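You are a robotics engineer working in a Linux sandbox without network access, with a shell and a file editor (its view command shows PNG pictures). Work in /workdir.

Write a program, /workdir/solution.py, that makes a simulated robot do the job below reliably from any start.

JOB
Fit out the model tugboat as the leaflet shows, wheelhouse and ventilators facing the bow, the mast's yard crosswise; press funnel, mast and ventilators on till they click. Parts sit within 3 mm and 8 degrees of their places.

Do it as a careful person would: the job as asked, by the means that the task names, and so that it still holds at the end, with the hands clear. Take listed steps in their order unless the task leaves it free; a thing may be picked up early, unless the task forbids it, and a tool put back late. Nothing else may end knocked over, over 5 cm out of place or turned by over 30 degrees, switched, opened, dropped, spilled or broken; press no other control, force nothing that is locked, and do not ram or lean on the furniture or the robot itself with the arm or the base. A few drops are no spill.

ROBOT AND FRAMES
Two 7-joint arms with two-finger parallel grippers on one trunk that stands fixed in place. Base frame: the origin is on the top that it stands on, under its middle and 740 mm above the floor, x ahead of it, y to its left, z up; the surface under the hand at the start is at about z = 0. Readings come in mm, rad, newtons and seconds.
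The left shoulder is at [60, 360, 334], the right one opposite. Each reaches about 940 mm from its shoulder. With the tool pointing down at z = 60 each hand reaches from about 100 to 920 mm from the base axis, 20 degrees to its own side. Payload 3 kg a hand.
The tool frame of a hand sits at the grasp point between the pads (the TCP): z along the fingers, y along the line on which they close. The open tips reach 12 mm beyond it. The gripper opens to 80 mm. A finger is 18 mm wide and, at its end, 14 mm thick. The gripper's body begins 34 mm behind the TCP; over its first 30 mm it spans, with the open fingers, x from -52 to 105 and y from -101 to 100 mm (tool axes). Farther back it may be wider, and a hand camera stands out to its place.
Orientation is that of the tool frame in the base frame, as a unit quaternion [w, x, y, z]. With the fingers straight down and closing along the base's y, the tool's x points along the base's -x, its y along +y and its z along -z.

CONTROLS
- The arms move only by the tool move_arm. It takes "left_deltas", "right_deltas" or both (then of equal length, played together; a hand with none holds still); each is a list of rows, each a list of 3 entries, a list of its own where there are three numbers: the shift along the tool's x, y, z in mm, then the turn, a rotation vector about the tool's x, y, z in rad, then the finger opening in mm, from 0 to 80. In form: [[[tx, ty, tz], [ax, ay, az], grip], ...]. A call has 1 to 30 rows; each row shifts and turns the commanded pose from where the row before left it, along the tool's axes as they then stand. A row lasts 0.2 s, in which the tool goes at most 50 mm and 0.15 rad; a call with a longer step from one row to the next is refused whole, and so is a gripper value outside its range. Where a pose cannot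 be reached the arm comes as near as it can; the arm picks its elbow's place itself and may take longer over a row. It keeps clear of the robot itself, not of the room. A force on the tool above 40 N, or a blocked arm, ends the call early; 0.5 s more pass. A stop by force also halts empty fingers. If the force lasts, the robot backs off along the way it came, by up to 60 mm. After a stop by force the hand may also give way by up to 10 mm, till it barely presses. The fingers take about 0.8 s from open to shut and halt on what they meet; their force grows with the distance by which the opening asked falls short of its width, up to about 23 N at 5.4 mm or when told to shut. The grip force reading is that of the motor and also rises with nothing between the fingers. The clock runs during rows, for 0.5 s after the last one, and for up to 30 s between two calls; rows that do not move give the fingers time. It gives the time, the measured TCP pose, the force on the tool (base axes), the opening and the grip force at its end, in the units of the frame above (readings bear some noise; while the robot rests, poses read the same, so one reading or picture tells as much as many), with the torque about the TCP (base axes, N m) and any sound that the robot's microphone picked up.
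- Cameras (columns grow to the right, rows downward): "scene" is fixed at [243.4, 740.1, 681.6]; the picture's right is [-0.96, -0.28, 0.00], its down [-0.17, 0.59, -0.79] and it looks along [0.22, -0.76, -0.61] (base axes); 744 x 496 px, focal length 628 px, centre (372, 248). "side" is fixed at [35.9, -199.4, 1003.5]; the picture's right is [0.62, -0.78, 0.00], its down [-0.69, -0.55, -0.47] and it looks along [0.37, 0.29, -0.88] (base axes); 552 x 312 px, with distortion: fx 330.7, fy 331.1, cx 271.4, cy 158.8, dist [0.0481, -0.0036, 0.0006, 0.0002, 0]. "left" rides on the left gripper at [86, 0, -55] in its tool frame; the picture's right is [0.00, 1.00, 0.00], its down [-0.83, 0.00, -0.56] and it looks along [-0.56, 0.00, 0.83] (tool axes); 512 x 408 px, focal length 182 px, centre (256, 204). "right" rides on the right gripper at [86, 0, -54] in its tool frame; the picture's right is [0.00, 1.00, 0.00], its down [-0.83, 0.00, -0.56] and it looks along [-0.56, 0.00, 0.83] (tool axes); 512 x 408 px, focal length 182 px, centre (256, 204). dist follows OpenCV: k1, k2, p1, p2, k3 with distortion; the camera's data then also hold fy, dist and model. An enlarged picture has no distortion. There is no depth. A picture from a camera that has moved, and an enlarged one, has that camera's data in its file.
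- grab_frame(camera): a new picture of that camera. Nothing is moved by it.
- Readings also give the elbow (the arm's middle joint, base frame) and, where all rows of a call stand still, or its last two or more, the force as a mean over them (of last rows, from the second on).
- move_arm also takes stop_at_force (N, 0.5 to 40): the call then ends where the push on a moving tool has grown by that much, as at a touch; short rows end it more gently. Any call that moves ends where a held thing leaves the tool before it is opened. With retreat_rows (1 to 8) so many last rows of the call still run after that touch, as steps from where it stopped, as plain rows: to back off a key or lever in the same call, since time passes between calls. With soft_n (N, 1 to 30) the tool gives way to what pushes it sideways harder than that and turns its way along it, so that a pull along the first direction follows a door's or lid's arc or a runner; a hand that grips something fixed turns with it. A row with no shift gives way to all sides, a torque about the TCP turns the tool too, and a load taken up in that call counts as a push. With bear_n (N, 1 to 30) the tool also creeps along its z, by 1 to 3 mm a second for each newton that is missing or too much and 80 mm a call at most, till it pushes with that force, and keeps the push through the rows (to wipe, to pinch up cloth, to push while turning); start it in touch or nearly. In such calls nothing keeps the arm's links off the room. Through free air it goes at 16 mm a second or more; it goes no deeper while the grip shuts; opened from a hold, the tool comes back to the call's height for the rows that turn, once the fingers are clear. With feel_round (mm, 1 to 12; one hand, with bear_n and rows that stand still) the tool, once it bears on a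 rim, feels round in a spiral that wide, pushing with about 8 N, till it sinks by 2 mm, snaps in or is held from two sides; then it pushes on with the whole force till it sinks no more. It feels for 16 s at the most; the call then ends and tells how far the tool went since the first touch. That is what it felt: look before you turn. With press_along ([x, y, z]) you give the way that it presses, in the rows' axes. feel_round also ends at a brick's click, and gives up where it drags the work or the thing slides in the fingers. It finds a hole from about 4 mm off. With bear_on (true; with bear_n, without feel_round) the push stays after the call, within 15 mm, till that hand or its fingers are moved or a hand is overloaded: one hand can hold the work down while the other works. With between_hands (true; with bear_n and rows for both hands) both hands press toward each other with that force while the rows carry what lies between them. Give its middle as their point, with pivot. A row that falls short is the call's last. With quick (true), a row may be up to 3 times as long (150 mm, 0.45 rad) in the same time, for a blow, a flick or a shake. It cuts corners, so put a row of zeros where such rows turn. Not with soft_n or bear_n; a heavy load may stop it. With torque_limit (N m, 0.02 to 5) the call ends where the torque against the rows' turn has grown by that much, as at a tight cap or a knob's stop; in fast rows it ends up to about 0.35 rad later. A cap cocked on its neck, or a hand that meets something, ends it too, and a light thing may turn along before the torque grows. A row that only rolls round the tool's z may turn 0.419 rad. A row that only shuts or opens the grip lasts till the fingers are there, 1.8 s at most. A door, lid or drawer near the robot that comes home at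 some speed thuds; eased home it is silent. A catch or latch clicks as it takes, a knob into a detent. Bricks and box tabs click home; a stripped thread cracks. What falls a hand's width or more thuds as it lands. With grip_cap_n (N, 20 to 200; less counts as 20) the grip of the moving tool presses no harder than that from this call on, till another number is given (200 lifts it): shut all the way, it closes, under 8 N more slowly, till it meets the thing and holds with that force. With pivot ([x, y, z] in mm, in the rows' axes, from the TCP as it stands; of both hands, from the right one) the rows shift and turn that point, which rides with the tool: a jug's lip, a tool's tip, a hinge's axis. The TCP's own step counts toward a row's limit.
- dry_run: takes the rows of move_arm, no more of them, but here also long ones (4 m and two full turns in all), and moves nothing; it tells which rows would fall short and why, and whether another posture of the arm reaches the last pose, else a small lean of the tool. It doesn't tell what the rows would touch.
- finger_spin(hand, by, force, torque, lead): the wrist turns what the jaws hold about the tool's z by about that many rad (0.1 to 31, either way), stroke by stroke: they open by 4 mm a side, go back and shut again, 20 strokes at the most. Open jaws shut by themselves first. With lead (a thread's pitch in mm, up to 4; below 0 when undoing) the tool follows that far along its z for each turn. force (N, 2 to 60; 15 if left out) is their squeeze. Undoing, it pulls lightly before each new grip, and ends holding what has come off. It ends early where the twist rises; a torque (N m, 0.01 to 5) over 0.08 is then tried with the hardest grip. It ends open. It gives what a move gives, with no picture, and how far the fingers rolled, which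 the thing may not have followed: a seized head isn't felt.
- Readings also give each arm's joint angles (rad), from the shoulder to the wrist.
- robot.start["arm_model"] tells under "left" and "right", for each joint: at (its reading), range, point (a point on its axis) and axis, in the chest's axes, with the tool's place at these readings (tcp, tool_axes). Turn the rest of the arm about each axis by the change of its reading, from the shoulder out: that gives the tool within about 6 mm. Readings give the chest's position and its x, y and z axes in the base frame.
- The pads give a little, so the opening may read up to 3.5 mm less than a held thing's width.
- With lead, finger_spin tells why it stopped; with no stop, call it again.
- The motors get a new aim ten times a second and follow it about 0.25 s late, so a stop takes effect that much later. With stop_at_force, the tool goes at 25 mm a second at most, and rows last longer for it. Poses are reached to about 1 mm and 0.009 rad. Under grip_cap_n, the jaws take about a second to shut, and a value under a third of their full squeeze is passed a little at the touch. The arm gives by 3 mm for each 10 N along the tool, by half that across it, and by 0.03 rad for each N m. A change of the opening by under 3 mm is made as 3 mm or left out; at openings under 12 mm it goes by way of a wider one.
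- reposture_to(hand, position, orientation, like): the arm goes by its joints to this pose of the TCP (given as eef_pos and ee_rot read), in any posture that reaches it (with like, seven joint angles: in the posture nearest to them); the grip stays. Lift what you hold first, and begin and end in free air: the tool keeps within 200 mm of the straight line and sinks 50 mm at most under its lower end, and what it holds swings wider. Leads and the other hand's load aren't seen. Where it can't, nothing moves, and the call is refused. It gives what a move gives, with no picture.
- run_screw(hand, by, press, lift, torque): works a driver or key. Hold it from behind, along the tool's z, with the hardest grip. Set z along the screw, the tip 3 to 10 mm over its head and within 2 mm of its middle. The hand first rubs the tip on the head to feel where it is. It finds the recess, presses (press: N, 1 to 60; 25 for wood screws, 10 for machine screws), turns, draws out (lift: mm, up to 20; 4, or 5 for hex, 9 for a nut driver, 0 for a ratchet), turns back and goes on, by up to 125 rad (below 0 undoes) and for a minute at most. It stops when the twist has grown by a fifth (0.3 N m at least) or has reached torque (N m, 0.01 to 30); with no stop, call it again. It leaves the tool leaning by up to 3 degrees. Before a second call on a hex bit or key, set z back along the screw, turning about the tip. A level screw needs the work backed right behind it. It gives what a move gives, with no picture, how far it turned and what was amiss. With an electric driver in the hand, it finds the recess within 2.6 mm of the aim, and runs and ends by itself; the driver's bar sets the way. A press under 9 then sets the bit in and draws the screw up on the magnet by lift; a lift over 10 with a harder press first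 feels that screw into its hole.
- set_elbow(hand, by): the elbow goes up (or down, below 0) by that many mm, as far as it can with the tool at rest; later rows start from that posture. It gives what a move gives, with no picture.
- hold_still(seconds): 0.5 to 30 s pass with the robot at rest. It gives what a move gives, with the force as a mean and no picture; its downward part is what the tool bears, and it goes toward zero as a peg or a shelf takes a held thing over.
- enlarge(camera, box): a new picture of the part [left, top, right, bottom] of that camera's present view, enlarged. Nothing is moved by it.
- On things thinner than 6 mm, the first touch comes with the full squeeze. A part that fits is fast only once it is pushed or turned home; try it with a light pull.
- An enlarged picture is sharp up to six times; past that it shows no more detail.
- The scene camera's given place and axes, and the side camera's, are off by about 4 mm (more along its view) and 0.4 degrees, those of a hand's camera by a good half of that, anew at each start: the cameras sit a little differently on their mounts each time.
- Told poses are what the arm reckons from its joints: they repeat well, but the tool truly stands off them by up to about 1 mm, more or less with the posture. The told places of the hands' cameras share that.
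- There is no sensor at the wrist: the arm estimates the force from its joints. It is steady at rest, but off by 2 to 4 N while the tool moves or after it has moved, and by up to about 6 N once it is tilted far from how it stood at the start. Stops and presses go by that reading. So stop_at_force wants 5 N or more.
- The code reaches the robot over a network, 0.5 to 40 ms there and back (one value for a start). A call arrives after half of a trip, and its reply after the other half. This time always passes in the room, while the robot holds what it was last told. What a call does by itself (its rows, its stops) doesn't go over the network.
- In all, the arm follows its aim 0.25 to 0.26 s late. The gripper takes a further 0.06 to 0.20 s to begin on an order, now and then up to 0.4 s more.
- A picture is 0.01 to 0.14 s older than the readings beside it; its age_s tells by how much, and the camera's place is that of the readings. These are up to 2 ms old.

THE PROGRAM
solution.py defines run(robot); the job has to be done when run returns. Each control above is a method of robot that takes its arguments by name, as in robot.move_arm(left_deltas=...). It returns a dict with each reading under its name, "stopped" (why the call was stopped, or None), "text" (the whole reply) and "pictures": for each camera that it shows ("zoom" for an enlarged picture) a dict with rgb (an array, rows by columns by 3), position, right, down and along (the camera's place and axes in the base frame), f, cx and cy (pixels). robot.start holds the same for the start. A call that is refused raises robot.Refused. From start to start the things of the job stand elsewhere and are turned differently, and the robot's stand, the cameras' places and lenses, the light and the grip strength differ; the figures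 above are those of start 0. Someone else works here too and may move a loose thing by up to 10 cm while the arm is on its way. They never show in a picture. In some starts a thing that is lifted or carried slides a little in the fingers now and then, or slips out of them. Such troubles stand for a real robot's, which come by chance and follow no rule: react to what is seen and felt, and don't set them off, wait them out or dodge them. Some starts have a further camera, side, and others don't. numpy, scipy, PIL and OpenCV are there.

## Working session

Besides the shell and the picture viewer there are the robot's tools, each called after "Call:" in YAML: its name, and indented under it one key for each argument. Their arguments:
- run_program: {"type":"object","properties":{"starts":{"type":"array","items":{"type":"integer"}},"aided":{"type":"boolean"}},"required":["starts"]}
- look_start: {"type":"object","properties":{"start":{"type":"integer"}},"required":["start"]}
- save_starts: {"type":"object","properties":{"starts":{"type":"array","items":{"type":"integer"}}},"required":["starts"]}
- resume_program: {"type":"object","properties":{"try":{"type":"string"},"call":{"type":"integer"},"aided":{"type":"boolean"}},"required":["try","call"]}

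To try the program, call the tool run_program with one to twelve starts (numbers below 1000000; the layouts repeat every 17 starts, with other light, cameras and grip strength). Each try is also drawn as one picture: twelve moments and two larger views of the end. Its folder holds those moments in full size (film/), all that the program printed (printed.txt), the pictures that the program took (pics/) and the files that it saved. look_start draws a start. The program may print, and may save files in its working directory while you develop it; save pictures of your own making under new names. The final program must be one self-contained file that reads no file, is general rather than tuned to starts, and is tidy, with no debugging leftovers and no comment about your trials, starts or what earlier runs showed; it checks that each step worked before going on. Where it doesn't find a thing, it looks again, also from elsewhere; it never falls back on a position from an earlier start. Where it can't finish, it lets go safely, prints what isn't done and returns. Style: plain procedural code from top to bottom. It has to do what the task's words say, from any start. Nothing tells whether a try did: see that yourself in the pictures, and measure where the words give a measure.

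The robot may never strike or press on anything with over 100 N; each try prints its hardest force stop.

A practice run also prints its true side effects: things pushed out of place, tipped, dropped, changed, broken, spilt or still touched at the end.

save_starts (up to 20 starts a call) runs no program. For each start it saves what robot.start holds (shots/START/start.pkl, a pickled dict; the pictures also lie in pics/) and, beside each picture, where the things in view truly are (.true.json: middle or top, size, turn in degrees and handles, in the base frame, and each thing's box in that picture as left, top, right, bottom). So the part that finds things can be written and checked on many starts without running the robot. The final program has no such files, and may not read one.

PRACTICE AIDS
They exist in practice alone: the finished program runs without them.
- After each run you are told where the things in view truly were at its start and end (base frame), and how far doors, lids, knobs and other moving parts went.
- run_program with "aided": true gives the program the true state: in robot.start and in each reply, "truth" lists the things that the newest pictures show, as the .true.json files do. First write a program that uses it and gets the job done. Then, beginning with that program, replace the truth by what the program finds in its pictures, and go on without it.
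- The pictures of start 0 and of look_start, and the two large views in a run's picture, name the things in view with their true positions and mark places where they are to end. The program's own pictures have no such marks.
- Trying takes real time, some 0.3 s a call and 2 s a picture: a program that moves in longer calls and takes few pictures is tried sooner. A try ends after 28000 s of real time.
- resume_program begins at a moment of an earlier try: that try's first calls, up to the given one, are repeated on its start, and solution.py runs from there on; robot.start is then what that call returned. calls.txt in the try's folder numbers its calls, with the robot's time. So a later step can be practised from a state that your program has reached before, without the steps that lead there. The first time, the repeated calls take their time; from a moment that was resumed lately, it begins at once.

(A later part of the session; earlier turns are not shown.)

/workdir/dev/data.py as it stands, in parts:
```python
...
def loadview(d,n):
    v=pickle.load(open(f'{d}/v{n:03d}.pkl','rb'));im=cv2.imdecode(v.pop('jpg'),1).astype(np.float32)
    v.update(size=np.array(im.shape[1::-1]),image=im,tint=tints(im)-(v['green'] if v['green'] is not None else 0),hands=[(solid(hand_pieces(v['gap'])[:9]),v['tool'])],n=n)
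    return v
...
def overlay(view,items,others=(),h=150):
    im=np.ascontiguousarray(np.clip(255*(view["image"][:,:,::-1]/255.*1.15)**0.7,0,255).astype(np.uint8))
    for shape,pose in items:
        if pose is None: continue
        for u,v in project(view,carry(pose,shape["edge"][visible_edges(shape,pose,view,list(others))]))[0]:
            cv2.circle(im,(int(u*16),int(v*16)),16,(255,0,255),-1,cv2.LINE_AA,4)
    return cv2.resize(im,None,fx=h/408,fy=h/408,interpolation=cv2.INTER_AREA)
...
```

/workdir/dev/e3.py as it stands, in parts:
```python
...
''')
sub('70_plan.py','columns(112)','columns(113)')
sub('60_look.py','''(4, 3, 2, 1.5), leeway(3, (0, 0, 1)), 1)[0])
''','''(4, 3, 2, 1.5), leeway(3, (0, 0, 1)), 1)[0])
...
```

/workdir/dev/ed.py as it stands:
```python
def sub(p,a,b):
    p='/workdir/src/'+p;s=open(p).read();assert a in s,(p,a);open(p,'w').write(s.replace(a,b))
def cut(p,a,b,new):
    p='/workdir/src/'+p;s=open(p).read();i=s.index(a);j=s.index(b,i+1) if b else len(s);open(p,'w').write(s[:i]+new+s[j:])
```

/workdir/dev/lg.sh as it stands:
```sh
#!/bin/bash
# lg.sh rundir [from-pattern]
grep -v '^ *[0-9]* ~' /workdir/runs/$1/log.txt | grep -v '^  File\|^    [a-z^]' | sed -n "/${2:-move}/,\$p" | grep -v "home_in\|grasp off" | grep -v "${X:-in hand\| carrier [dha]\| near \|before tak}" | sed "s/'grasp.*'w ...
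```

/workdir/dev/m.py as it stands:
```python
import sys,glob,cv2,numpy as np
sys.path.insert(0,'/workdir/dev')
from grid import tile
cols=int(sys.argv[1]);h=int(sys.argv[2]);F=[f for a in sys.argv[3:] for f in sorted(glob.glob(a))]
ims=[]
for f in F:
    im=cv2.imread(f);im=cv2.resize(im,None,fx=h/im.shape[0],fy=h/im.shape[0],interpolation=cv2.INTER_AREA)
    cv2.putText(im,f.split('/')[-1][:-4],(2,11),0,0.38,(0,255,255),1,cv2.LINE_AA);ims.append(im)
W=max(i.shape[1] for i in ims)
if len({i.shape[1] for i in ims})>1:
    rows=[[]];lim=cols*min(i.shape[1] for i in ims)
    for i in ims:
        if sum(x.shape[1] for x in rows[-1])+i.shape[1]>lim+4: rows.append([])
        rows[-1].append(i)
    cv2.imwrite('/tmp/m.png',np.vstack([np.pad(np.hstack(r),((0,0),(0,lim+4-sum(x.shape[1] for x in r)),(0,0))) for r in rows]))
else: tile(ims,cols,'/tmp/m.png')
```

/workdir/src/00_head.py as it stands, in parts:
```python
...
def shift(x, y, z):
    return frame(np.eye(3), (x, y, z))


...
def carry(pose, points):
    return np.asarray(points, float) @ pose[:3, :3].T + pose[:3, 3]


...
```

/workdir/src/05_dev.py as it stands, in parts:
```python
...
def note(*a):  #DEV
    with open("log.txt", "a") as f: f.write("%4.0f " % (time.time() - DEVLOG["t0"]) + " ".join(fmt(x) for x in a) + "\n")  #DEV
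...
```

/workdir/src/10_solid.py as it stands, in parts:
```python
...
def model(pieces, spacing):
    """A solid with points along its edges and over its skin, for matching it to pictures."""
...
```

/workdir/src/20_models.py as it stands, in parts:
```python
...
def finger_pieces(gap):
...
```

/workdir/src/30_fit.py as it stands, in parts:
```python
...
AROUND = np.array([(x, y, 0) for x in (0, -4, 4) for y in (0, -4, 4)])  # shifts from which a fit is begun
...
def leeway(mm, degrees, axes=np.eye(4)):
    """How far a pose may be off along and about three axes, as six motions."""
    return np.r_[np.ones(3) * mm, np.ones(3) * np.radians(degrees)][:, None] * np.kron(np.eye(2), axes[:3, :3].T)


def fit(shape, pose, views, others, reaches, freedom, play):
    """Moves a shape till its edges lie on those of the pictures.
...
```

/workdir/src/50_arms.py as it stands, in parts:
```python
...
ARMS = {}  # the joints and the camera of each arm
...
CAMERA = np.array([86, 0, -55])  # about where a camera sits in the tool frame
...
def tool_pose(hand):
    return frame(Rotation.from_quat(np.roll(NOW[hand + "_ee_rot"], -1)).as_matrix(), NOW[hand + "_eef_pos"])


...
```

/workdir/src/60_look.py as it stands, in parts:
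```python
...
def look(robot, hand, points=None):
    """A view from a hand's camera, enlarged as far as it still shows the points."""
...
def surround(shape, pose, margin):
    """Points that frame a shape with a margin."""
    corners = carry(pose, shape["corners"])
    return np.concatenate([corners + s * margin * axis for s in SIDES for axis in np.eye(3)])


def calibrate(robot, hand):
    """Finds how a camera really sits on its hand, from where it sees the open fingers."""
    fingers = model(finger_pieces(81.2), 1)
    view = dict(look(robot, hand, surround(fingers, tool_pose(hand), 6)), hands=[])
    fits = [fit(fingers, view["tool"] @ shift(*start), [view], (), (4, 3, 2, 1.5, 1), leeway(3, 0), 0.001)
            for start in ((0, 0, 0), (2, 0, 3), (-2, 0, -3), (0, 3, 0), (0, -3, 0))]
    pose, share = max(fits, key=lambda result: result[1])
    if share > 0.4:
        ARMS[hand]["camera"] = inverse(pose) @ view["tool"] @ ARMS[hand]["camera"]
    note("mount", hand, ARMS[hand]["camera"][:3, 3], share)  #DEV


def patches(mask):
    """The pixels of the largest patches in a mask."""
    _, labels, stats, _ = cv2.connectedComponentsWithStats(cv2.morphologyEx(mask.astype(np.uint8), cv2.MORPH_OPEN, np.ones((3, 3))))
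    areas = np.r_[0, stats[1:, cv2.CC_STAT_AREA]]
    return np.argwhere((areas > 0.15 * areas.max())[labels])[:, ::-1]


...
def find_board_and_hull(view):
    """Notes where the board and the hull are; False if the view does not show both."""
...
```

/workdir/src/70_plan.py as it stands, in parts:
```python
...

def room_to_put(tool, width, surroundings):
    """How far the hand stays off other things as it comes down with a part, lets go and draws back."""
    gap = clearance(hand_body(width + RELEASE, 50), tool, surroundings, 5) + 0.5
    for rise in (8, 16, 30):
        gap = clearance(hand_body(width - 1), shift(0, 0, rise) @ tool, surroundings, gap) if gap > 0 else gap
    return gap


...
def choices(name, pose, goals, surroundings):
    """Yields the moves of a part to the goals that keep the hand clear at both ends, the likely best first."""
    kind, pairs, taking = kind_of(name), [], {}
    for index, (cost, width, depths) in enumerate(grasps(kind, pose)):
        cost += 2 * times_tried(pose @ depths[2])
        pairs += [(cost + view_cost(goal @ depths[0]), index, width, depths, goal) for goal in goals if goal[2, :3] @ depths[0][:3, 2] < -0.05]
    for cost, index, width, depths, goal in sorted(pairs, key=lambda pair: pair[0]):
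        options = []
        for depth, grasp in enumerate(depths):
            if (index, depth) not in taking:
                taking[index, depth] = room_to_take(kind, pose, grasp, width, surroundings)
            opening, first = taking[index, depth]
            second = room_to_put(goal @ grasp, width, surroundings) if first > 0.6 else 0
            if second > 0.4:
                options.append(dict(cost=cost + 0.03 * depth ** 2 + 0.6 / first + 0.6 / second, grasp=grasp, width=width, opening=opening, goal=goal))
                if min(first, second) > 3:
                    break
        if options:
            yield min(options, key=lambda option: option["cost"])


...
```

```bash
cd /workdir/runs/022_start11; grep "mount\|board" log.txt | head -5; grep -n "move vent 1" log.txt | head -2; ls s*vent1_near* s*vent1_take* s*vent1_insp* | head -12 | tr '\n' ' '; sed -n "$(grep -n 'move vent 1' log.txt | head -1 | cut -d: -f1),+22p" log.txt | grep -v "~ rep" | cut -c1-200; cat /workdir/dev/data.py | head -30
```

```text
  14 mount left [ 87.    -0.98 -53.9 ] 0.34
  15 board [359.     1.85   0.  ] -0.00 hull 307.07 [408.48  -3.24  76.  ] 0.01 0.56
  27 mount right [ 90.95   1.02 -54.63] 0.51
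  28 board [354.25  -9.3    0.  ] 0.00 hull 322.11 [407.01  -9.17  76.  ] -0.00 0.58
1084 mount left [ 87.    -0.98 -53.9 ] 0.36
310: 915 move vent 1 {'cost': '3.59', 'grasp': '[-8.6 0.3 13.3|144.5 -2.6 105.3]', 'width': '13', 'opening': '27', 'goal': '[395.2 -48.5 101.8|-0.5 -0.1 90.0]', 'hand': 'left', 'final': 'True'}
349: 967 move vent 1 {'cost': '5.49', 'grasp': '[-8.5 -0.7 13.3|-143.6 -5.5 -104.0]', 'width': '13', 'opening': '27', 'goal': '[395.2 -48.5 101.8|-0.5 -0.1 90.0]', 'hand': 'left', 'final': 'True'}
s032_vent1_inspect.jpg s034_vent1_inspect.jpg s036_vent1_inspect.jpg s038_vent1_inspect.jpg s091_vent1_inspect.jpg s092_vent1_take.jpg s093_vent1_near.jpg s095_vent1_inspect.jpg s096_vent1_take.jpg s097_vent1_near.jpg s102_vent1_inspect.jpg s103_vent1_take.jpg  915 move vent 1 {'cost': '3.59', 'grasp': '[-8.6 0.3 13.3|144.5 -2.6 105.3]', 'width': '13', 'opening': '27', 'goal': '[395.2 -48.5 101.8|-0.5 -0.1 90.0]', 'hand': 'left', 'final': 'True'}
 919 ~ mov l t508.2 [305.6 409.7 529.6|0.0 180.0 -0.2] F [-1.1 -2.   0.2] g 27.20   
 926 ~ mov r t517.6 [304.5 -410.6 380.0|0.0 179.9 0.2] F [0.  1.5 1.8] g 42.50 {'stop_at_force': 15}  
 927 ~ mov r t518.9 [305.1 -409.3 530.6|0.0 180.0 0.0] F [-1.4  2.   0.4] g 42.50   
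 928 ~ mov l t520.2 [306.0 409.9 379.7|-0.0 -179.9 0.2] F [ 1.  -0.4  0.1] g 27.20   
 936 ~ mov l t527.2 [438.3 302.9 81.5|67.0 131.4 -21.3] F [-1.5 -0.9  1.8] g 27.20 {'stop_at_force': 15}  
 936 before taking 0.52 0.82 [-0.5 -1.1 1.6|-1.0 0.0 -0.3]
 939 ~ mov l t529.9 [450.8 286.0 47.2|65.9 131.5 -20.5] F [0.4 0.6 0.5] g 27.20 {'stop_at_force': 8}  
 940 near vent 1 0.62 [3.4 0.3 -1.9|0.7 -2.0 -0.2]
 940 ~ mov l t530.8 [453.4 282.2 44.6|67.3 133.0 -19.6] F [ 0.5 -1.3  1.9] g 27.20 {'stop_at_force': 10}  
 941 ~ mov l t531.6 [454.9 282.3 44.7|68.2 133.0 -19.2] F [ 0.3 -0.8  3. ] g 27.20 {'stop_at_force': 10}  
 942 ~ mov l t532.3 [454.0 280.9 44.5|67.3 133.0 -19.6] F [-0.2 -1.8  0.9] g 27.20 {'stop_at_force': 10}  
 942 home_in [-0.9 -0.6 0.5|-0.0 -0.1 -0.1]
 944 ! mov l t535.7 [460.4 271.9 24.0|67.3 133.0 -19.6] F [-1.1 -0.9  2.6] g 27.20 {'stop_at_force': 8} row 14 (left hand): the force on the tool changed by as much as was asked; the commanded pose n 
 945 ~ mov l t536.4 [460.7 272.2 25.0|67.2 132.9 -19.6] F [ 0.1 -0.8  0.6] g 27.20   
from lib import *
def loadview(d,n):
    v=pickle.load(open(f'{d}/v{n:03d}.pkl','rb'));im=cv2.imdecode(v.pop('jpg'),1).astype(np.float32)
    v.update(size=np.array(im.shape[1::-1]),image=im,tint=tints(im)-(v['green'] if v['green'] is not None else 0),hands=[(solid(hand_pieces(v['gap'])[:9]),v['tool'])],n=n)
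    return v
def datasets(): return [os.path.dirname(f) for f in sorted(glob.glob('/workdir/runs/01[13]_*/index.pkl'))]
def overlay(view,items,others=(),h=150):
    im=np.ascontiguousarray(np.clip(255*(view["image"][:,:,::-1]/255.*1.15)**0.7,0,255).astype(np.uint8))
    for shape,pose in items:
        if pose is None: continue
        for u,v in project(view,carry(pose,shape["edge"][visible_edges(shape,pose,view,list(others))]))[0]:
            cv2.circle(im,(int(u*16),int(v*16)),16,(255,0,255),-1,cv2.LINE_AA,4)
    return cv2.resize(im,None,fx=h/408,fy=h/408,interpolation=cv2.INTER_AREA)
def label(im,t):
    cv2.putText(im,t,(2,11),0,0.38,(0,255,255),1,cv2.LINE_AA);return im
```

```bash
cd /workdir/dev; python3 - <<'E'
from data import *
d='/workdir/runs/022_start11'
ims=[]
for n in (1,2,3,4):
    v=loadview(d,n); 
    ims.append(overlay(v,[(model(finger_pieces(81.2),1),v['tool'])] if n in(1,3) else [],h=330) if 0 else np.clip(v['image'][:,:,::-1],0,255).astype(np.uint8))
a=np.hstack(ims[:3]);b=np.hstack([cv2.imread(d+'/s093_vent1_near.jpg'),cv2.imread(d+'/s092_vent1_take.jpg'),ims[3]])
cv2.imwrite('/tmp/m.png',np.vstack([a,b]))
E
cat ../runs/022_start11/pics/000_left.json 2>/dev/null | tr -d ' \n' | head -c 600; grep -h mount ../runs/02[012]_*/log.txt | awk '{print $NF}' | sort -n | tr '\n' ' '
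```

```text
{"position":[444.8,271.5,415.3],"right":[0.0006,1.0,0.0038],"down":[0.8272,-0.0026,0.5619],"along":[0.5619,0.0028,-0.8272],"f":181.7,"cx":256.0,"cy":204.0,"age_s":0.036}0.34 0.34 0.34 0.36 0.44 0.45 0.45 0.46 0.46 0.47 0.47 0.47 0.47 0.47 0.47 0.48 0.48 0.48 0.48 0.48 0.48 0.48 0.48 0.49 0.49 0.49 0.49 0.49 0.49 0.49 0.50 0.50 0.50 0.50 0.50 0.50 0.50 0.50 0.50 0.50 0.51 0.51 0.51 0.51 0.51 0.51 0.51 0.51 0.51 0.51 0.51 0.51 0.51 0.51 0.52 0.52 0.52 0.52 0.52 0.52 0.52 0.52 0.52 0.52 0.52 0.52 0.52 0.52 0.52 0.52 0.52 0.52 0.52 0.53 0.53 0.53 0.53 0.53 0.53 0.53 0.53 0.53 0.53 0.53 0.53 0.53 0.53 0.54 0.54 0.55 0.55 0.56 
```

View /tmp/m.png

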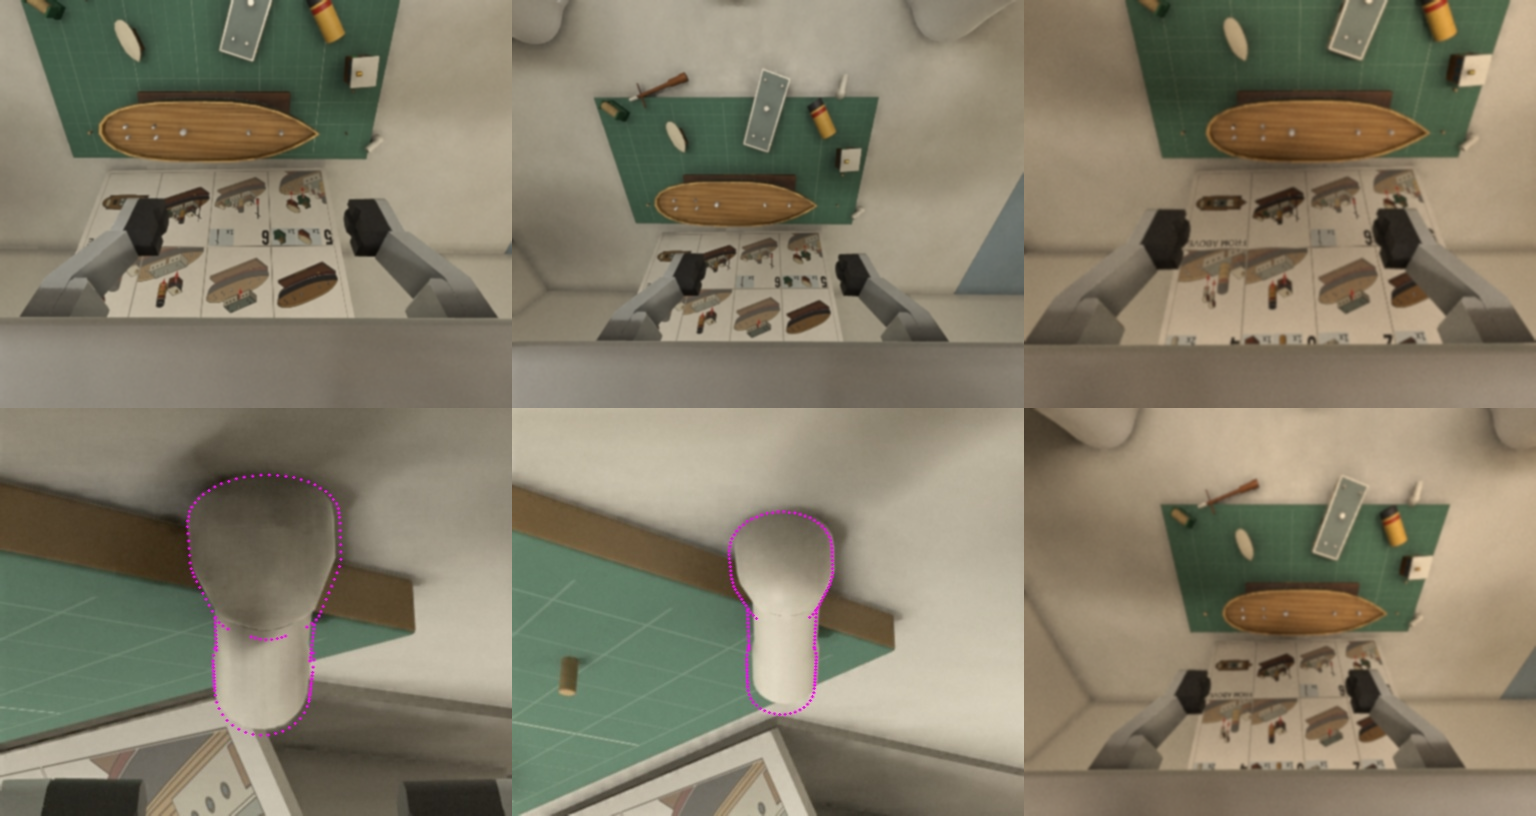

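```bash
cd /workdir/dev; export OMP_NUM_THREADS=1; cat > cal_t.py <<'E'
from data import *
import time
fingers=model(finger_pieces(81.2),1)
def cal(view):
    view=dict(view,hands=[]);cam=inverse(view['tool'])@inverse(view['to_camera']);out=[]
    for x in (-3,0,3):
      for y in (-3,0,3):
        for z in (-7,-3.5,0,3.5,7):
            p,s=fit(fingers,view['tool']@shift(*cam[:3,:3]@(x,y,z)),[view],(),(4,3,2,1.5,1),leeway(3,0),0.001)
            out.append((s,cam[:3,:3].T@(inverse(view['tool'])@p)[:3,3]))
    out.sort(key=lambda o:-o[0]);res=[]
    for s,p in out:
        if all(np.linalg.norm(p-q)>1.5 for _,q in res): res.append((s,p))
    return res[:2],sum(np.linalg.norm(p-out[0][1])<1 for s,p in out)
for d in sorted(glob.glob('/workdir/runs/02[12]_start*')):
    for n in (1,3):
        t=time.time();r,c=cal(loadview(d,n));print(d[14:],n,c,' | '.join('%.2f %s'%x for x in r))
E
python3 cal_t.py
```

```text
021_start0 1 18 0.55 [-0.52 -1.45  2.55] | 0.35 [ 0.88 -2.4  -0.03]
021_start0 3 22 0.50 [ 0.76 -0.98 -2.3 ] | 0.30 [ 2.87 -2.52 -6.12]
021_start1 1 17 0.50 [ 1.66 -1.57  1.56] | 0.29 [-2.32  0.42  9.28]
021_start1 3 26 0.51 [-0.14  0.09 -1.09] | 0.25 [-4.12  2.36  6.35]
021_start6 1 19 0.46 [1.79 0.65 2.34] | 0.33 [ 3.96 -1.   -1.89]
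021_start6 3 22 0.50 [-0.12  0.63 -2.13] | 0.30 [-2.21 -0.9  -5.9 ]
021_start7 1 13 0.50 [ 3.85 -2.72  2.21] | 0.37 [ 1.46 -4.38 -1.97]
021_start7 3 17 0.48 [ 0.62  2.45 -2.94] | 0.33 [-0.66  1.47 -5.  ]
021_start8 1 22 0.51 [ 1.09  1.39 -0.95] | 0.29 [-1.26 -0.39 -5.23]
021_start8 3 19 0.51 [1.99 2.97 1.14] | 0.31 [-0.18  1.47 -2.82]
021_start9 1 18 0.43 [-0.12 -1.86  0.1 ] | 0.32 [-2.51 -3.27 -4.66]
021_start9 3 15 0.50 [-1.52  1.75 -0.43] | 0.32 [0.48 3.1  5.12]
022_start1 1 17 0.50 [ 1.7  -1.56  1.49] | 0.28 [-2.33  0.46  9.28]
022_start1 3 26 0.50 [-0.14  0.08 -1.1 ] | 0.29 [ 1.74 -1.27 -4.62]
022_start10 1 11 0.48 [-1.84 -0.6   5.58] | 0.32 [ 0.36 -2.26  1.51]
022_start10 3 10 0.52 [ 3.21 -2.88  3.64] | 0.33 [ 0.92 -4.37 -0.77]
022_start11 1 10 0.53 [ 0.64 -0.39  7.04] | 0.34 [-1.7  -1.99  2.41]
022_start11 3 8 0.51 [-0.02  5.86  2.69] | 0.29 [ 2.34  4.12 -1.71]
022_start13 1 8 0.54 [-4.72  0.11  2.4 ] | 0.31 [-2.29 -1.52 -1.75]
022_start13 3 19 0.50 [ 2.36  0.39 -2.11] | 0.29 [ 0.26 -1.09 -5.88]
022_start6 1 19 0.48 [1.8  0.71 2.28] | 0.31 [ 3.93 -0.98 -1.84]
022_start6 3 21 0.51 [-0.11  0.63 -2.17] | 0.30 [ 2.06 -0.97 -6.13]
022_start7 1 12 0.50 [ 3.84 -2.71  2.17] | 0.37 [ 1.42 -4.4  -2.03]
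022_start7 3 21 0.49 [ 0.6   2.44 -2.96] | 0.29 [2.96 3.76 1.92]
```

```bash
cd /workdir/dev; python3 - <<'E'
from ed import *
cut('60_look.py','def calibrate(robot, hand):','def patches(','''def calibrate(robot, hand):
    """Finds how a camera really sits on its hand, from where it sees the open fingers; False if that is not clear."""
    fingers = model(finger_pieces(81.2), 1)
    view = dict(look(robot, hand, surround(fingers, tool_pose(hand), 10)), hands=[])
    starts = [shift(*(offset + (0, 0, along)) @ view["to_camera"][:3, :3]) for offset in AROUND for along in range(-12, 13, 4)]
    pose, share = max((fit(fingers, start @ view["tool"], [view], (), (4, 3, 2, 1.5, 1), leeway(5, 0), 0.001) for start in starts),
                      key=lambda result: result[1])
    if share > 0.4:
        ARMS[hand]["camera"] = inverse(pose) @ view["tool"] @ ARMS[hand]["camera"]
    note("mount", hand, ARMS[hand]["camera"][:3, 3], share)  #DEV
    return share > 0.4


''')
sub('60_look.py','''            calibrate(robot, hand)
            view = look(robot, hand)
            if "green" in ARMS[hand] and find_board_and_hull(view):''','''            calibrated, view = calibrate(robot, hand), look(robot, hand)
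            if "green" in ARMS[hand] and find_board_and_hull(view) and calibrated:''')
E
X=zzz W=150 ./lg.sh 022_start10 "move winch" | awk 'NR<=42'; grep -n "mount" ../runs/022_start10/log.txt | head -2
```

```text
1315 move winch {cost: 1.20, w: 34, o: 48, : right, final: False}
1333 before taking 0.81 0.81 [0.0 -0.1 -0.2|0.1 0.0 0.0]
1337 near winch 0.79 [0.2 -0.0 0.2|-0.3 0.1 0.4]
1349 in hand winch 0.80 0.78 [0.2 0.1 -0.6|0.2 -0.5 0.0] [19.6 0.1 2.5|0.1 -79.9 0.2]
1368 in hand winch 0.78 1.53 [1.5 -0.0 -0.1|-0.0 -0.6 0.1] [19.9 0.1 4.0|0.0 -80.5 0.2]
1375 ! mov r t999.0 [275.1 140.5 26.2|172.9 46.6 -5.4] F [-0.7  1.6  0.1] g 33.40 {stop_at_force: 6} touch
1388 inspect winch 0.66 [291.8 150.3 21.0|25.2 -93.3 22.5]
1389 move winch {cost: 5.61, w: 34, o: 42, : right, final: True}
1396 before taking 0.68 0.60 [-0.0 -0.3 -0.3|0.0 0.0 -0.0]
1399 near winch 0.74 [-0.2 0.2 0.3|-0.2 0.2 -1.1]
1410 in hand winch 0.69 1.42 [0.8 -0.1 -0.6|0.1 -0.4 1.6] [16.4 0.1 17.6|158.3 -2.3 -84.3]
1430 carrier hull 0.84 [-1.6 0.5 -2.0|0.1 0.2 -0.2] lean 0.16 75.06
1434 in hand winch 0.86 0.89 [-0.6 0.1 -0.1|-0.1 1.0 -0.9] [16.2 0.1 18.2|159.4 -1.0 -83.1]
1435 carrier hull 0.80 [0.2 -0.1 -0.2|0.0 -0.0 -0.0] lean 0.20 74.91
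1441 in hand winch 0.85 0.07 [-0.0 -0.0 0.0|-0.0 -0.0 0.2] [16.1 0.1 18.2|159.3 -1.2 -83.0]
1442 carrier hull 0.78 [0.0 0.1 -0.0|-0.0 -0.0 0.0] lean 0.20 74.91
1450 ! mov r t1056.0 [409.3 -95.4 98.3|-93.1 94.7 48.8] F [1.  2.5 3. ] g 33.40 {stop_at_force: 8} touch
1450 down [-0.19 -0.23  0.01]
1453 in hand winch 0.02 0.17 [-0.0 0.1 0.0|0.4 0.0 -0.1] [16.1 0.0 18.2|159.6 -1.4 -83.2]
1459 in hand winch 0.02 0.45 [-0.2 -0.1 -0.2|-0.1 0.7 0.4] [16.2 0.1 18.6|159.8 -1.9 -82.1]
1468 in hand winch 0.02 0.18 [-0.1 -0.0 -0.0|0.1 0.4 -0.1] [16.1 0.1 18.6|160.2 -1.8 -81.6]
1478 in hand winch 0.86 0.60 [0.3 0.0 0.2|-0.4 -1.1 -0.3] [16.1 0.1 18.2|159.3 -1.1 -83.0]
1491 carrier hull 0.82 [-0.0 -0.3 0.1|0.0 0.1 -0.0] lean 0.15 74.96
1494 in hand winch 0.84 0.07 [-0.0 -0.0 0.0|0.0 0.0 -0.1] [16.1 0.1 18.2|159.4 -0.9 -83.0]
1495 carrier hull 0.80 [-0.0 0.1 -0.2|0.0 -0.0 -0.0] lean 0.17 74.80
1502 in hand winch 0.72 2.30 [-0.8 -0.0 1.1|0.1 5.5 0.1] [14.8 0.1 18.2|163.2 -1.1 -75.3]
1503 carrier hull 0.78 [0.0 -0.0 -0.0|-0.0 -0.0 0.0] lean 0.17 74.78
1511 ! mov r t1084.5 [410.1 -93.3 99.8|-96.6 98.4 45.0] F [0.8 1.2 3.5] g 33.40 {stop_at_force: 8} touch
1511 down [0.32 0.48 2.14]
1514 in hand winch 0.02 0.38 [-0.1 -0.1 -0.2|-0.6 0.4 0.1] [14.8 0.3 18.4|162.9 -1.0 -74.5]
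1521 in hand winch 0.03 0.48 [-0.4 0.1 0.1|0.5 1.1 0.0] [14.5 0.2 18.6|164.0 -1.3 -73.1]
1527 in hand winch 0.03 0.48 [-0.1 0.1 -0.3|0.5 0.1 0.2] [14.7 0.1 18.9|164.4 -1.9 -73.1]
1537 in hand winch 0.85 2.57 [1.5 -0.1 -0.6|-0.6 -7.1 -0.4] [16.1 0.1 18.2|159.3 -1.0 -83.0]
1549 carrier hull 0.83 [-0.4 0.4 0.3|-0.0 -0.0 0.1] lean 0.17 75.11
1552 in hand winch 0.84 0.06 [-0.0 -0.0 0.0|0.0 -0.0 -0.1] [16.1 0.1 18.2|159.3 -1.0 -83.0]
1553 carrier hull 0.79 [0.4 -0.0 -0.2|-0.0 -0.1 -0.0] lean 0.22 74.94
1562 in hand winch 0.60 0.46 [0.3 0.0 0.1|0.1 -1.2 -0.1] [16.2 0.1 17.9|158.5 -0.8 -84.8]
1566 carrier hull 0.77 [0.0 0.1 0.0|-0.0 -0.0 0.0] lean 0.21 74.97
1573 ! mov r t1114.5 [409.3 -95.2 98.4|-92.5 93.8 49.6] F [-0.4  1.6  2.8] g 33.40 {stop_at_force: 8} touch
1573 down [-0.22  0.28  0.35]
1576 in hand winch 0.02 0.26 [-0.0 0.1 0.1|0.2 0.1 0.6] [16.1 -0.0 17.9|158.5 -1.8 -84.7]
1580 in hand winch 0.02 0.61 [0.2 0.1 -0.1|0.5 -1.3 -0.4] [16.4 -0.1 17.8|-157.4 1.6 86.4]
12:  15 mount left [ 88.02   0.27 -59.31] 0.48
23:  28 mount right [ 86.56  -1.82 -59.31] 0.52
```

```bash
cd /workdir/runs/022_start10; ls s*winch_hand* | head -9 | tr '\n' ' '; cd ../../dev; python3 m.py 3 300 $(ls ../runs/022_start10/s*winch_hand* | sed -n '5,10p')
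```

```text
s191_winch_hand.jpg s192_winch_hand.jpg s198_winch_hand.jpg s200_winch_hand.jpg s202_winch_hand.jpg s204_winch_hand.jpg s205_winch_hand.jpg s206_winch_hand.jpg s207_winch_hand.jpg 
```

View /tmp/m.png

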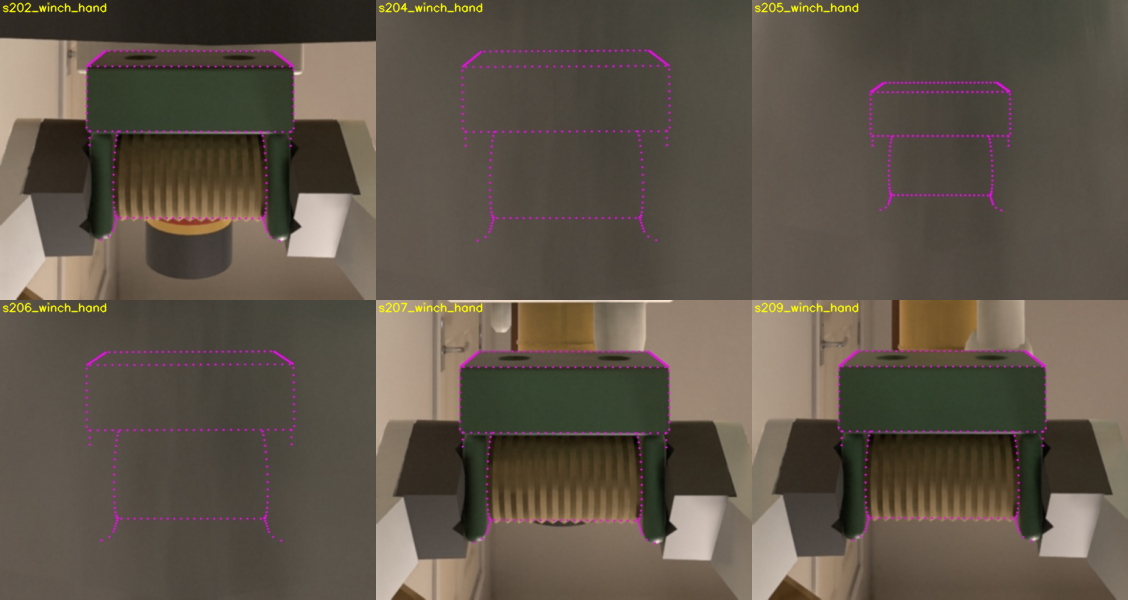

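```bash
cd /workdir/dev; python3 - <<'E'
from ed import *
sub('70_plan.py','''for goal in goals if goal[2, :3] @ depths[0][:3, 2] < -0.05]''','''for goal in goals if in_view(goal, depths[0])]''')
sub('70_plan.py','''def room_to_put(''','''def in_view(goal, grasp):
    """Whether a hand that holds a part at its goal points downward and has its camera above what the part rests on."""
    return goal[2, :3] @ grasp[:3, 2] < -0.05 and goal[2, :3] @ carry(grasp, CAMERA) > 20


def room_to_put(''')
E
X="zzz" W=140 ./lg.sh 022_start6 "move vent 2" | grep -v " carrier\|before tak\| near " | awk 'NR<=62'
```

```text
 772 move vent 2 {cost: 2.66, w: 13, o: 27, : right, final: False}
 815 in hand vent 2 0.80 2.34 [0.5 -0.3 -0.2|-0.3 -3.3 -5.5] [-9.9 0.3 12.1|59.1 95.5 38.5]
 815 SETBACK vent 2 it has slid too far in the fingers
 830 in hand vent 2 0.82 0.55 [0.0 -0.1 0.5|-0.3 0.1 -0.1] [-9.5 0.3 11.8|58.7 95.5 38.8]
 835 ! mov r t543.3 [281.9 71.4 29.7|-14.7 160.2 -26.9] F [-0.1  1.9  2.9] g 11.80 {stop_at_force: 6} touch
 849 inspect vent 2 0.78 [294.3 73.6 15.4|-46.9 -79.4 55.8]
 858 move vent 2 {cost: 6.67, w: 13, o: 27, : right, final: False}
 884 in hand vent 2 0.85 1.54 [0.3 -0.2 0.2|-0.4 -1.4 6.4] [-9.5 0.2 12.1|66.7 89.7 48.2]
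 900 in hand vent 2 0.83 0.33 [-0.1 -0.0 -0.1|-0.3 0.4 0.5] [-9.6 0.1 12.1|66.8 89.7 48.9]
 907 ! mov r t592.5 [413.3 -117.1 91.0|-66.3 -89.3 -49.0] F [0.  1.  3.1] g 11.80 {stop_at_force: 6} touch
 930 inspect vent 2 0.67 [414.7 -111.6 75.2|-0.2 0.1 24.9]
 937 move vent 2 {cost: 0.67, w: 13, o: 27, : left, final: True}
 964 in hand vent 2 0.75 0.43 [-0.2 -0.3 0.0|-0.5 -0.3 -0.0] [0.0 0.1 14.2|165.5 68.6 0.7]
 981 in hand vent 2 0.79 0.20 [-0.2 0.0 0.0|0.1 0.3 0.5] [-0.1 -0.1 14.2|166.0 68.0 1.1]
 990 in hand vent 2 0.61 6.29 [-0.0 0.0 0.5|-4.8 2.1 -41.3] [-0.0 -0.1 13.7|128.6 119.5 6.4]
 994 in hand vent 2 0.56 0.19 [-0.1 0.1 0.1|0.1 0.2 0.7] [0.1 -0.2 13.7|129.4 118.9 6.5]
1002 in hand vent 2 0.78 6.18 [0.1 -0.1 -0.6|4.7 -2.3 40.4] [-0.1 -0.1 14.3|166.0 68.3 1.0]
1004 in hand vent 2 0.72 0.22 [-0.0 -0.1 -0.1|0.0 -0.1 0.1] [-0.2 -0.0 14.4|166.0 68.0 0.8]
1020 in hand vent 2 0.78 0.20 [0.0 0.1 0.1|0.0 0.2 -0.1] [-0.1 -0.1 14.3|166.0 68.2 1.1]
1028 in hand vent 2 0.50 0.13 [-0.1 0.1 -0.0|0.2 0.0 0.5] [-0.1 -0.2 14.3|166.5 67.6 1.0]
1032 in hand vent 2 0.51 0.08 [0.0 0.1 -0.0|0.2 -0.0 -0.1] [-0.0 -0.2 14.3|166.6 67.8 0.8]
1036 in hand vent 2 0.51 0.11 [-0.0 -0.1 0.0|-0.2 0.0 0.0] [-0.1 -0.1 14.3|166.4 67.7 1.0]
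1048 ! mov l t681.3 [424.0 -43.9 117.0|-69.9 -165.0 0.2] F [ 0.4 -0.3  0.4] g 12.20 {stop_at_force: 8} touch
1048 down [ 0.7  -0.78  0.54]
1049 in hand vent 2 0.70 8.35 [-0.9 -0.5 -0.7|-1.1 0.8 -38.8] [-1.1 -0.5 15.0|133.7 118.5 2.5]
1053 in hand vent 2 0.64 0.18 [0.0 -0.0 -0.1|0.2 -0.1 0.0] [-1.2 -0.4 15.1|133.8 118.5 2.2]
1061 in hand vent 2 0.74 8.58 [0.4 1.0 0.9|0.9 -0.5 38.7] [-0.1 -0.1 14.2|166.3 67.8 1.3]
1062 in hand vent 2 0.67 0.27 [-0.0 -0.1 -0.1|0.0 -0.2 -0.1] [-0.2 -0.0 14.4|166.2 67.9 0.9]
1075 in hand vent 2 0.78 0.18 [0.0 0.1 0.1|0.0 0.1 -0.2] [-0.1 -0.1 14.3|166.1 68.2 1.1]
1082 in hand vent 2 0.59 8.93 [-1.1 -1.0 -1.1|-1.6 0.1 -39.4] [-1.6 -0.1 15.4|132.2 119.1 1.9]
1087 in hand vent 2 0.50 0.22 [-0.2 0.1 0.0|0.3 0.4 0.1] [-1.5 -0.3 15.4|132.7 119.3 2.1]
1090 in hand vent 2 0.56 0.14 [0.0 0.1 0.0|0.1 -0.1 -0.2] [-1.4 -0.3 15.4|132.5 119.6 1.9]
1096 in hand vent 2 0.77 8.93 [0.3 1.2 1.1|1.1 -0.3 39.5] [-0.1 -0.1 14.3|166.1 68.3 1.2]
1098 in hand vent 2 0.72 0.21 [-0.0 -0.1 -0.1|-0.0 -0.1 -0.2] [-0.2 -0.1 14.4|166.0 68.5 1.0]
1111 in hand vent 2 0.77 0.17 [0.0 0.1 0.1|0.0 0.1 0.1] [-0.1 -0.1 14.3|166.1 68.4 1.1]
1120 in hand vent 2 0.46 0.24 [-0.2 0.1 -0.1|0.3 0.2 0.4] [-0.2 -0.3 14.3|166.6 68.0 1.3]
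1125 in hand vent 2 0.47 0.24 [-0.1 0.2 -0.1|0.5 -0.0 -0.0] [-0.1 -0.5 14.4|-166.3 -67.9 -0.9]
1129 in hand vent 2 0.46 0.18 [0.0 -0.2 0.0|-0.3 -0.1 0.1] [-0.2 -0.3 14.4|-166.6 -67.9 -1.0]
1139 down [ 0.15 -0.4   0.14]
1142 in hand vent 2 0.65 9.64 [-0.5 -0.7 -1.0|1.0 -1.9 -38.3] [-1.1 -0.2 15.4|-135.1 -118.8 2.2]
1147 in hand vent 2 0.67 2.57 [-0.2 -0.2 -0.5|3.0 0.2 -2.8] [-1.3 -0.4 15.9|-130.4 -120.4 5.1]
1154 in hand vent 2 0.68 12.24 [0.2 1.5 1.9|-5.9 3.3 36.4] [0.1 -0.3 13.9|163.1 74.3 3.8]
1157 in hand vent 2 0.64 0.27 [-0.1 -0.1 -0.1|0.1 -0.1 -0.3] [-0.1 -0.3 14.0|162.9 74.8 3.6]
1157 SETBACK vent 2 it does not go on
1169 in hand vent 2 0.76 1.29 [0.1 -0.1 -0.3|0.9 -1.4 4.0] [-0.1 -0.1 14.3|165.8 69.1 1.1]
1187 inspect vent 2 0.66 [414.5 -112.0 75.5|-0.1 0.1 24.6]
1194 move vent 2 {cost: 1.24, w: 13, o: 27, : left, final: True}
1221 in hand vent 2 0.80 2.77 [0.0 -0.6 1.0|-2.1 -3.3 -2.2] [-4.1 0.2 13.6|126.6 99.9 22.4]
1235 in hand vent 2 0.81 0.25 [0.2 -0.1 0.0|-0.1 -0.6 0.2] [-4.1 0.4 13.5|126.6 99.3 21.8]
1242 in hand vent 2 0.74 0.11 [-0.0 -0.0 0.0|0.2 0.0 0.1] [-4.1 0.4 13.5|126.8 99.3 21.7]
1253 ! mov l t803.3 [425.5 -43.2 118.1|-19.2 -155.6 2.6] F [ 2.3  1.  -0.5] g 12.90 {stop_at_force: 8} touch
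1253 down [ 0.46 -0.41  1.61]
1254 in hand vent 2 0.77 0.08 [0.0 -0.0 0.1|0.0 -0.0 0.1] [-4.1 0.4 13.4|126.9 99.2 21.7]
1301 in hand vent 2 0.76 0.55 [-0.0 -0.1 0.3|0.3 0.5 0.8] [-4.1 0.4 13.1|128.0 98.8 22.3]
1301 pressed False [ 0.46 -0.11  1.51] [-0.2 -0.6 1.9|0.2 0.8 0.9]
1309 after vent 2 0.83 0.83 3.59 8.42
1317 after vent 2 0.84 0.75 0.76 6.53
1330 ! mov l t845.4 [424.0 -43.3 153.1|90.0 155.9 0.0] F [ 0.2  1.4 -0.6] g 0.00 {stop_at_force: 5} touch
1334 ! mov l t848.3 [425.1 -44.2 151.6|89.9 155.7 0.2] F [ 0.3  3.5 13.6] g 0.00 {bear_n: 14}  heard: snap
1347 inspect winch 0.59 [242.0 -229.4 9.1|-0.1 0.4 111.1]
1349 move winch {cost: 2.38, w: 34, o: 48, : right, final: True}
1380 in hand winch 0.82 0.51 [0.0 0.1 -0.2|0.8 0.1 -0.2] [-13.2 0.1 14.7|0.2 136.3 -1.1]
```

```bash
cd /workdir/runs/022_start6; ls s*vent2_* | awk -F_ '{printf "%s_%s ", $1,substr($3,1,2)}'; echo; sed -n '/^1253 ! mov/,/^1309/p' log.txt | cut -c1-150 | grep -v "in hand"
```

```text
s032_in s090_in s091_ta s092_ne s093_op s094_ha s095_ha s097_in s098_ta s099_ne s100_op s101_ha s102_ha s104_in s105_ta s106_ne s107_op s108_ha s109_ca s110_ha s111_ca s112_ha s113_ha s114_ha s115_ha s116_ca s117_ha s118_ca s119_ha s120_ha s121_ha s122_ca s123_ha s124_ha s125_ha s126_ha s127_ca s128_ha s129_ca s130_ha s131_ha s132_ha s133_ha s134_ha s135_ca s136_ha s137_ca s138_ha s139_ha s140_ha s141_ca s142_ha s143_ha s144_ha s145_ha s146_ha s148_in s149_ta s150_ne s151_op s152_ha s153_ca s154_ha s155_ca s156_ha s157_ca s158_ha s159_ha s160_ca s160_le s162_ca s162_le s163_ta 
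1253 ! mov l t803.3 [425.5 -43.2 118.1|-19.2 -155.6 2.6] F [ 2.3  1.  -0.5] g 12.90 {'stop_at_force': 8} row 10 (left hand): the force on the tool cha
1253 down [ 0.46 -0.41  1.61]
1261 ~ mov l t806.4 [425.7 -43.3 117.7|-19.1 -156.0 2.1] F [-1.8  2.6 14.4] g 12.90 {'bear_n': 14}  
1263 ~ mov l t807.1 [425.5 -42.9 118.0|-19.2 -156.1 2.7] F [ 1.9 -0.3  2. ] g 12.90   
1270 ~ mov l t810.1 [425.5 -43.0 117.7|-18.9 -156.1 2.1] F [-1.8  3.4 13.1] g 12.90 {'bear_n': 14}  
1272 ~ mov l t810.8 [424.9 -42.9 118.2|-18.9 -155.6 2.9] F [ 1.2  0.9 -1.5] g 12.90   
1279 ~ mov l t813.7 [426.0 -43.5 117.4|-18.6 -156.0 2.2] F [-2.8  4.4 19.3] g 12.90 {'bear_n': 19}  
1282 ~ mov l t814.5 [424.9 -42.7 117.7|-19.2 -156.0 2.6] F [ 4.3 -2.9 -0.1] g 12.90   
1288 ~ mov l t817.4 [426.4 -43.2 117.4|-18.8 -156.4 1.8] F [-2.4  3.8 22.2] g 12.90 {'bear_n': 24}  
1291 ~ mov l t818.1 [425.1 -42.7 117.9|-19.1 -156.0 2.6] F [ 4.  -2.6 -0.5] g 12.50   
1298 ~ mov l t821.1 [426.6 -43.0 117.2|-18.1 -156.3 1.6] F [-3.5  5.  28.8] g 12.50 {'bear_n': 30}  
1300 ~ mov l t821.8 [425.5 -42.9 118.0|-19.2 -155.9 2.7] F [ 2.9 -1.4  1.3] g 12.50   
1301 pressed False [ 0.46 -0.11  1.51] [-0.2 -0.6 1.9|0.2 0.8 0.9]
1305 ~ mov l t823.4 [425.3 -41.8 118.1|-19.2 -155.9 2.7] F [ 2.2 -0.5 -0.2] g 18.60   
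1306 ~ mov l t824.1 [425.2 -43.0 119.0|-19.2 -155.9 2.7] F [ 2.6  0.3 -0.1] g 18.60   
1309 ~ mov l t826.9 [444.8 -43.9 164.3|-19.1 -155.9 2.7] F [ 2.4  1.  -3.6] g 18.60 {'stop_at_force': 15}  
```

```bash
cd /workdir/dev; d=../runs/022_start6; python3 m.py 5 250 $d/s{108,110,112,113,114,117,121,123,156,158,159}_*hand.jpg $d/s160*left.jpg $d/s160*carrier.jpg $d/s149*take.jpg $d/s150*
```

```text
(no output)
```

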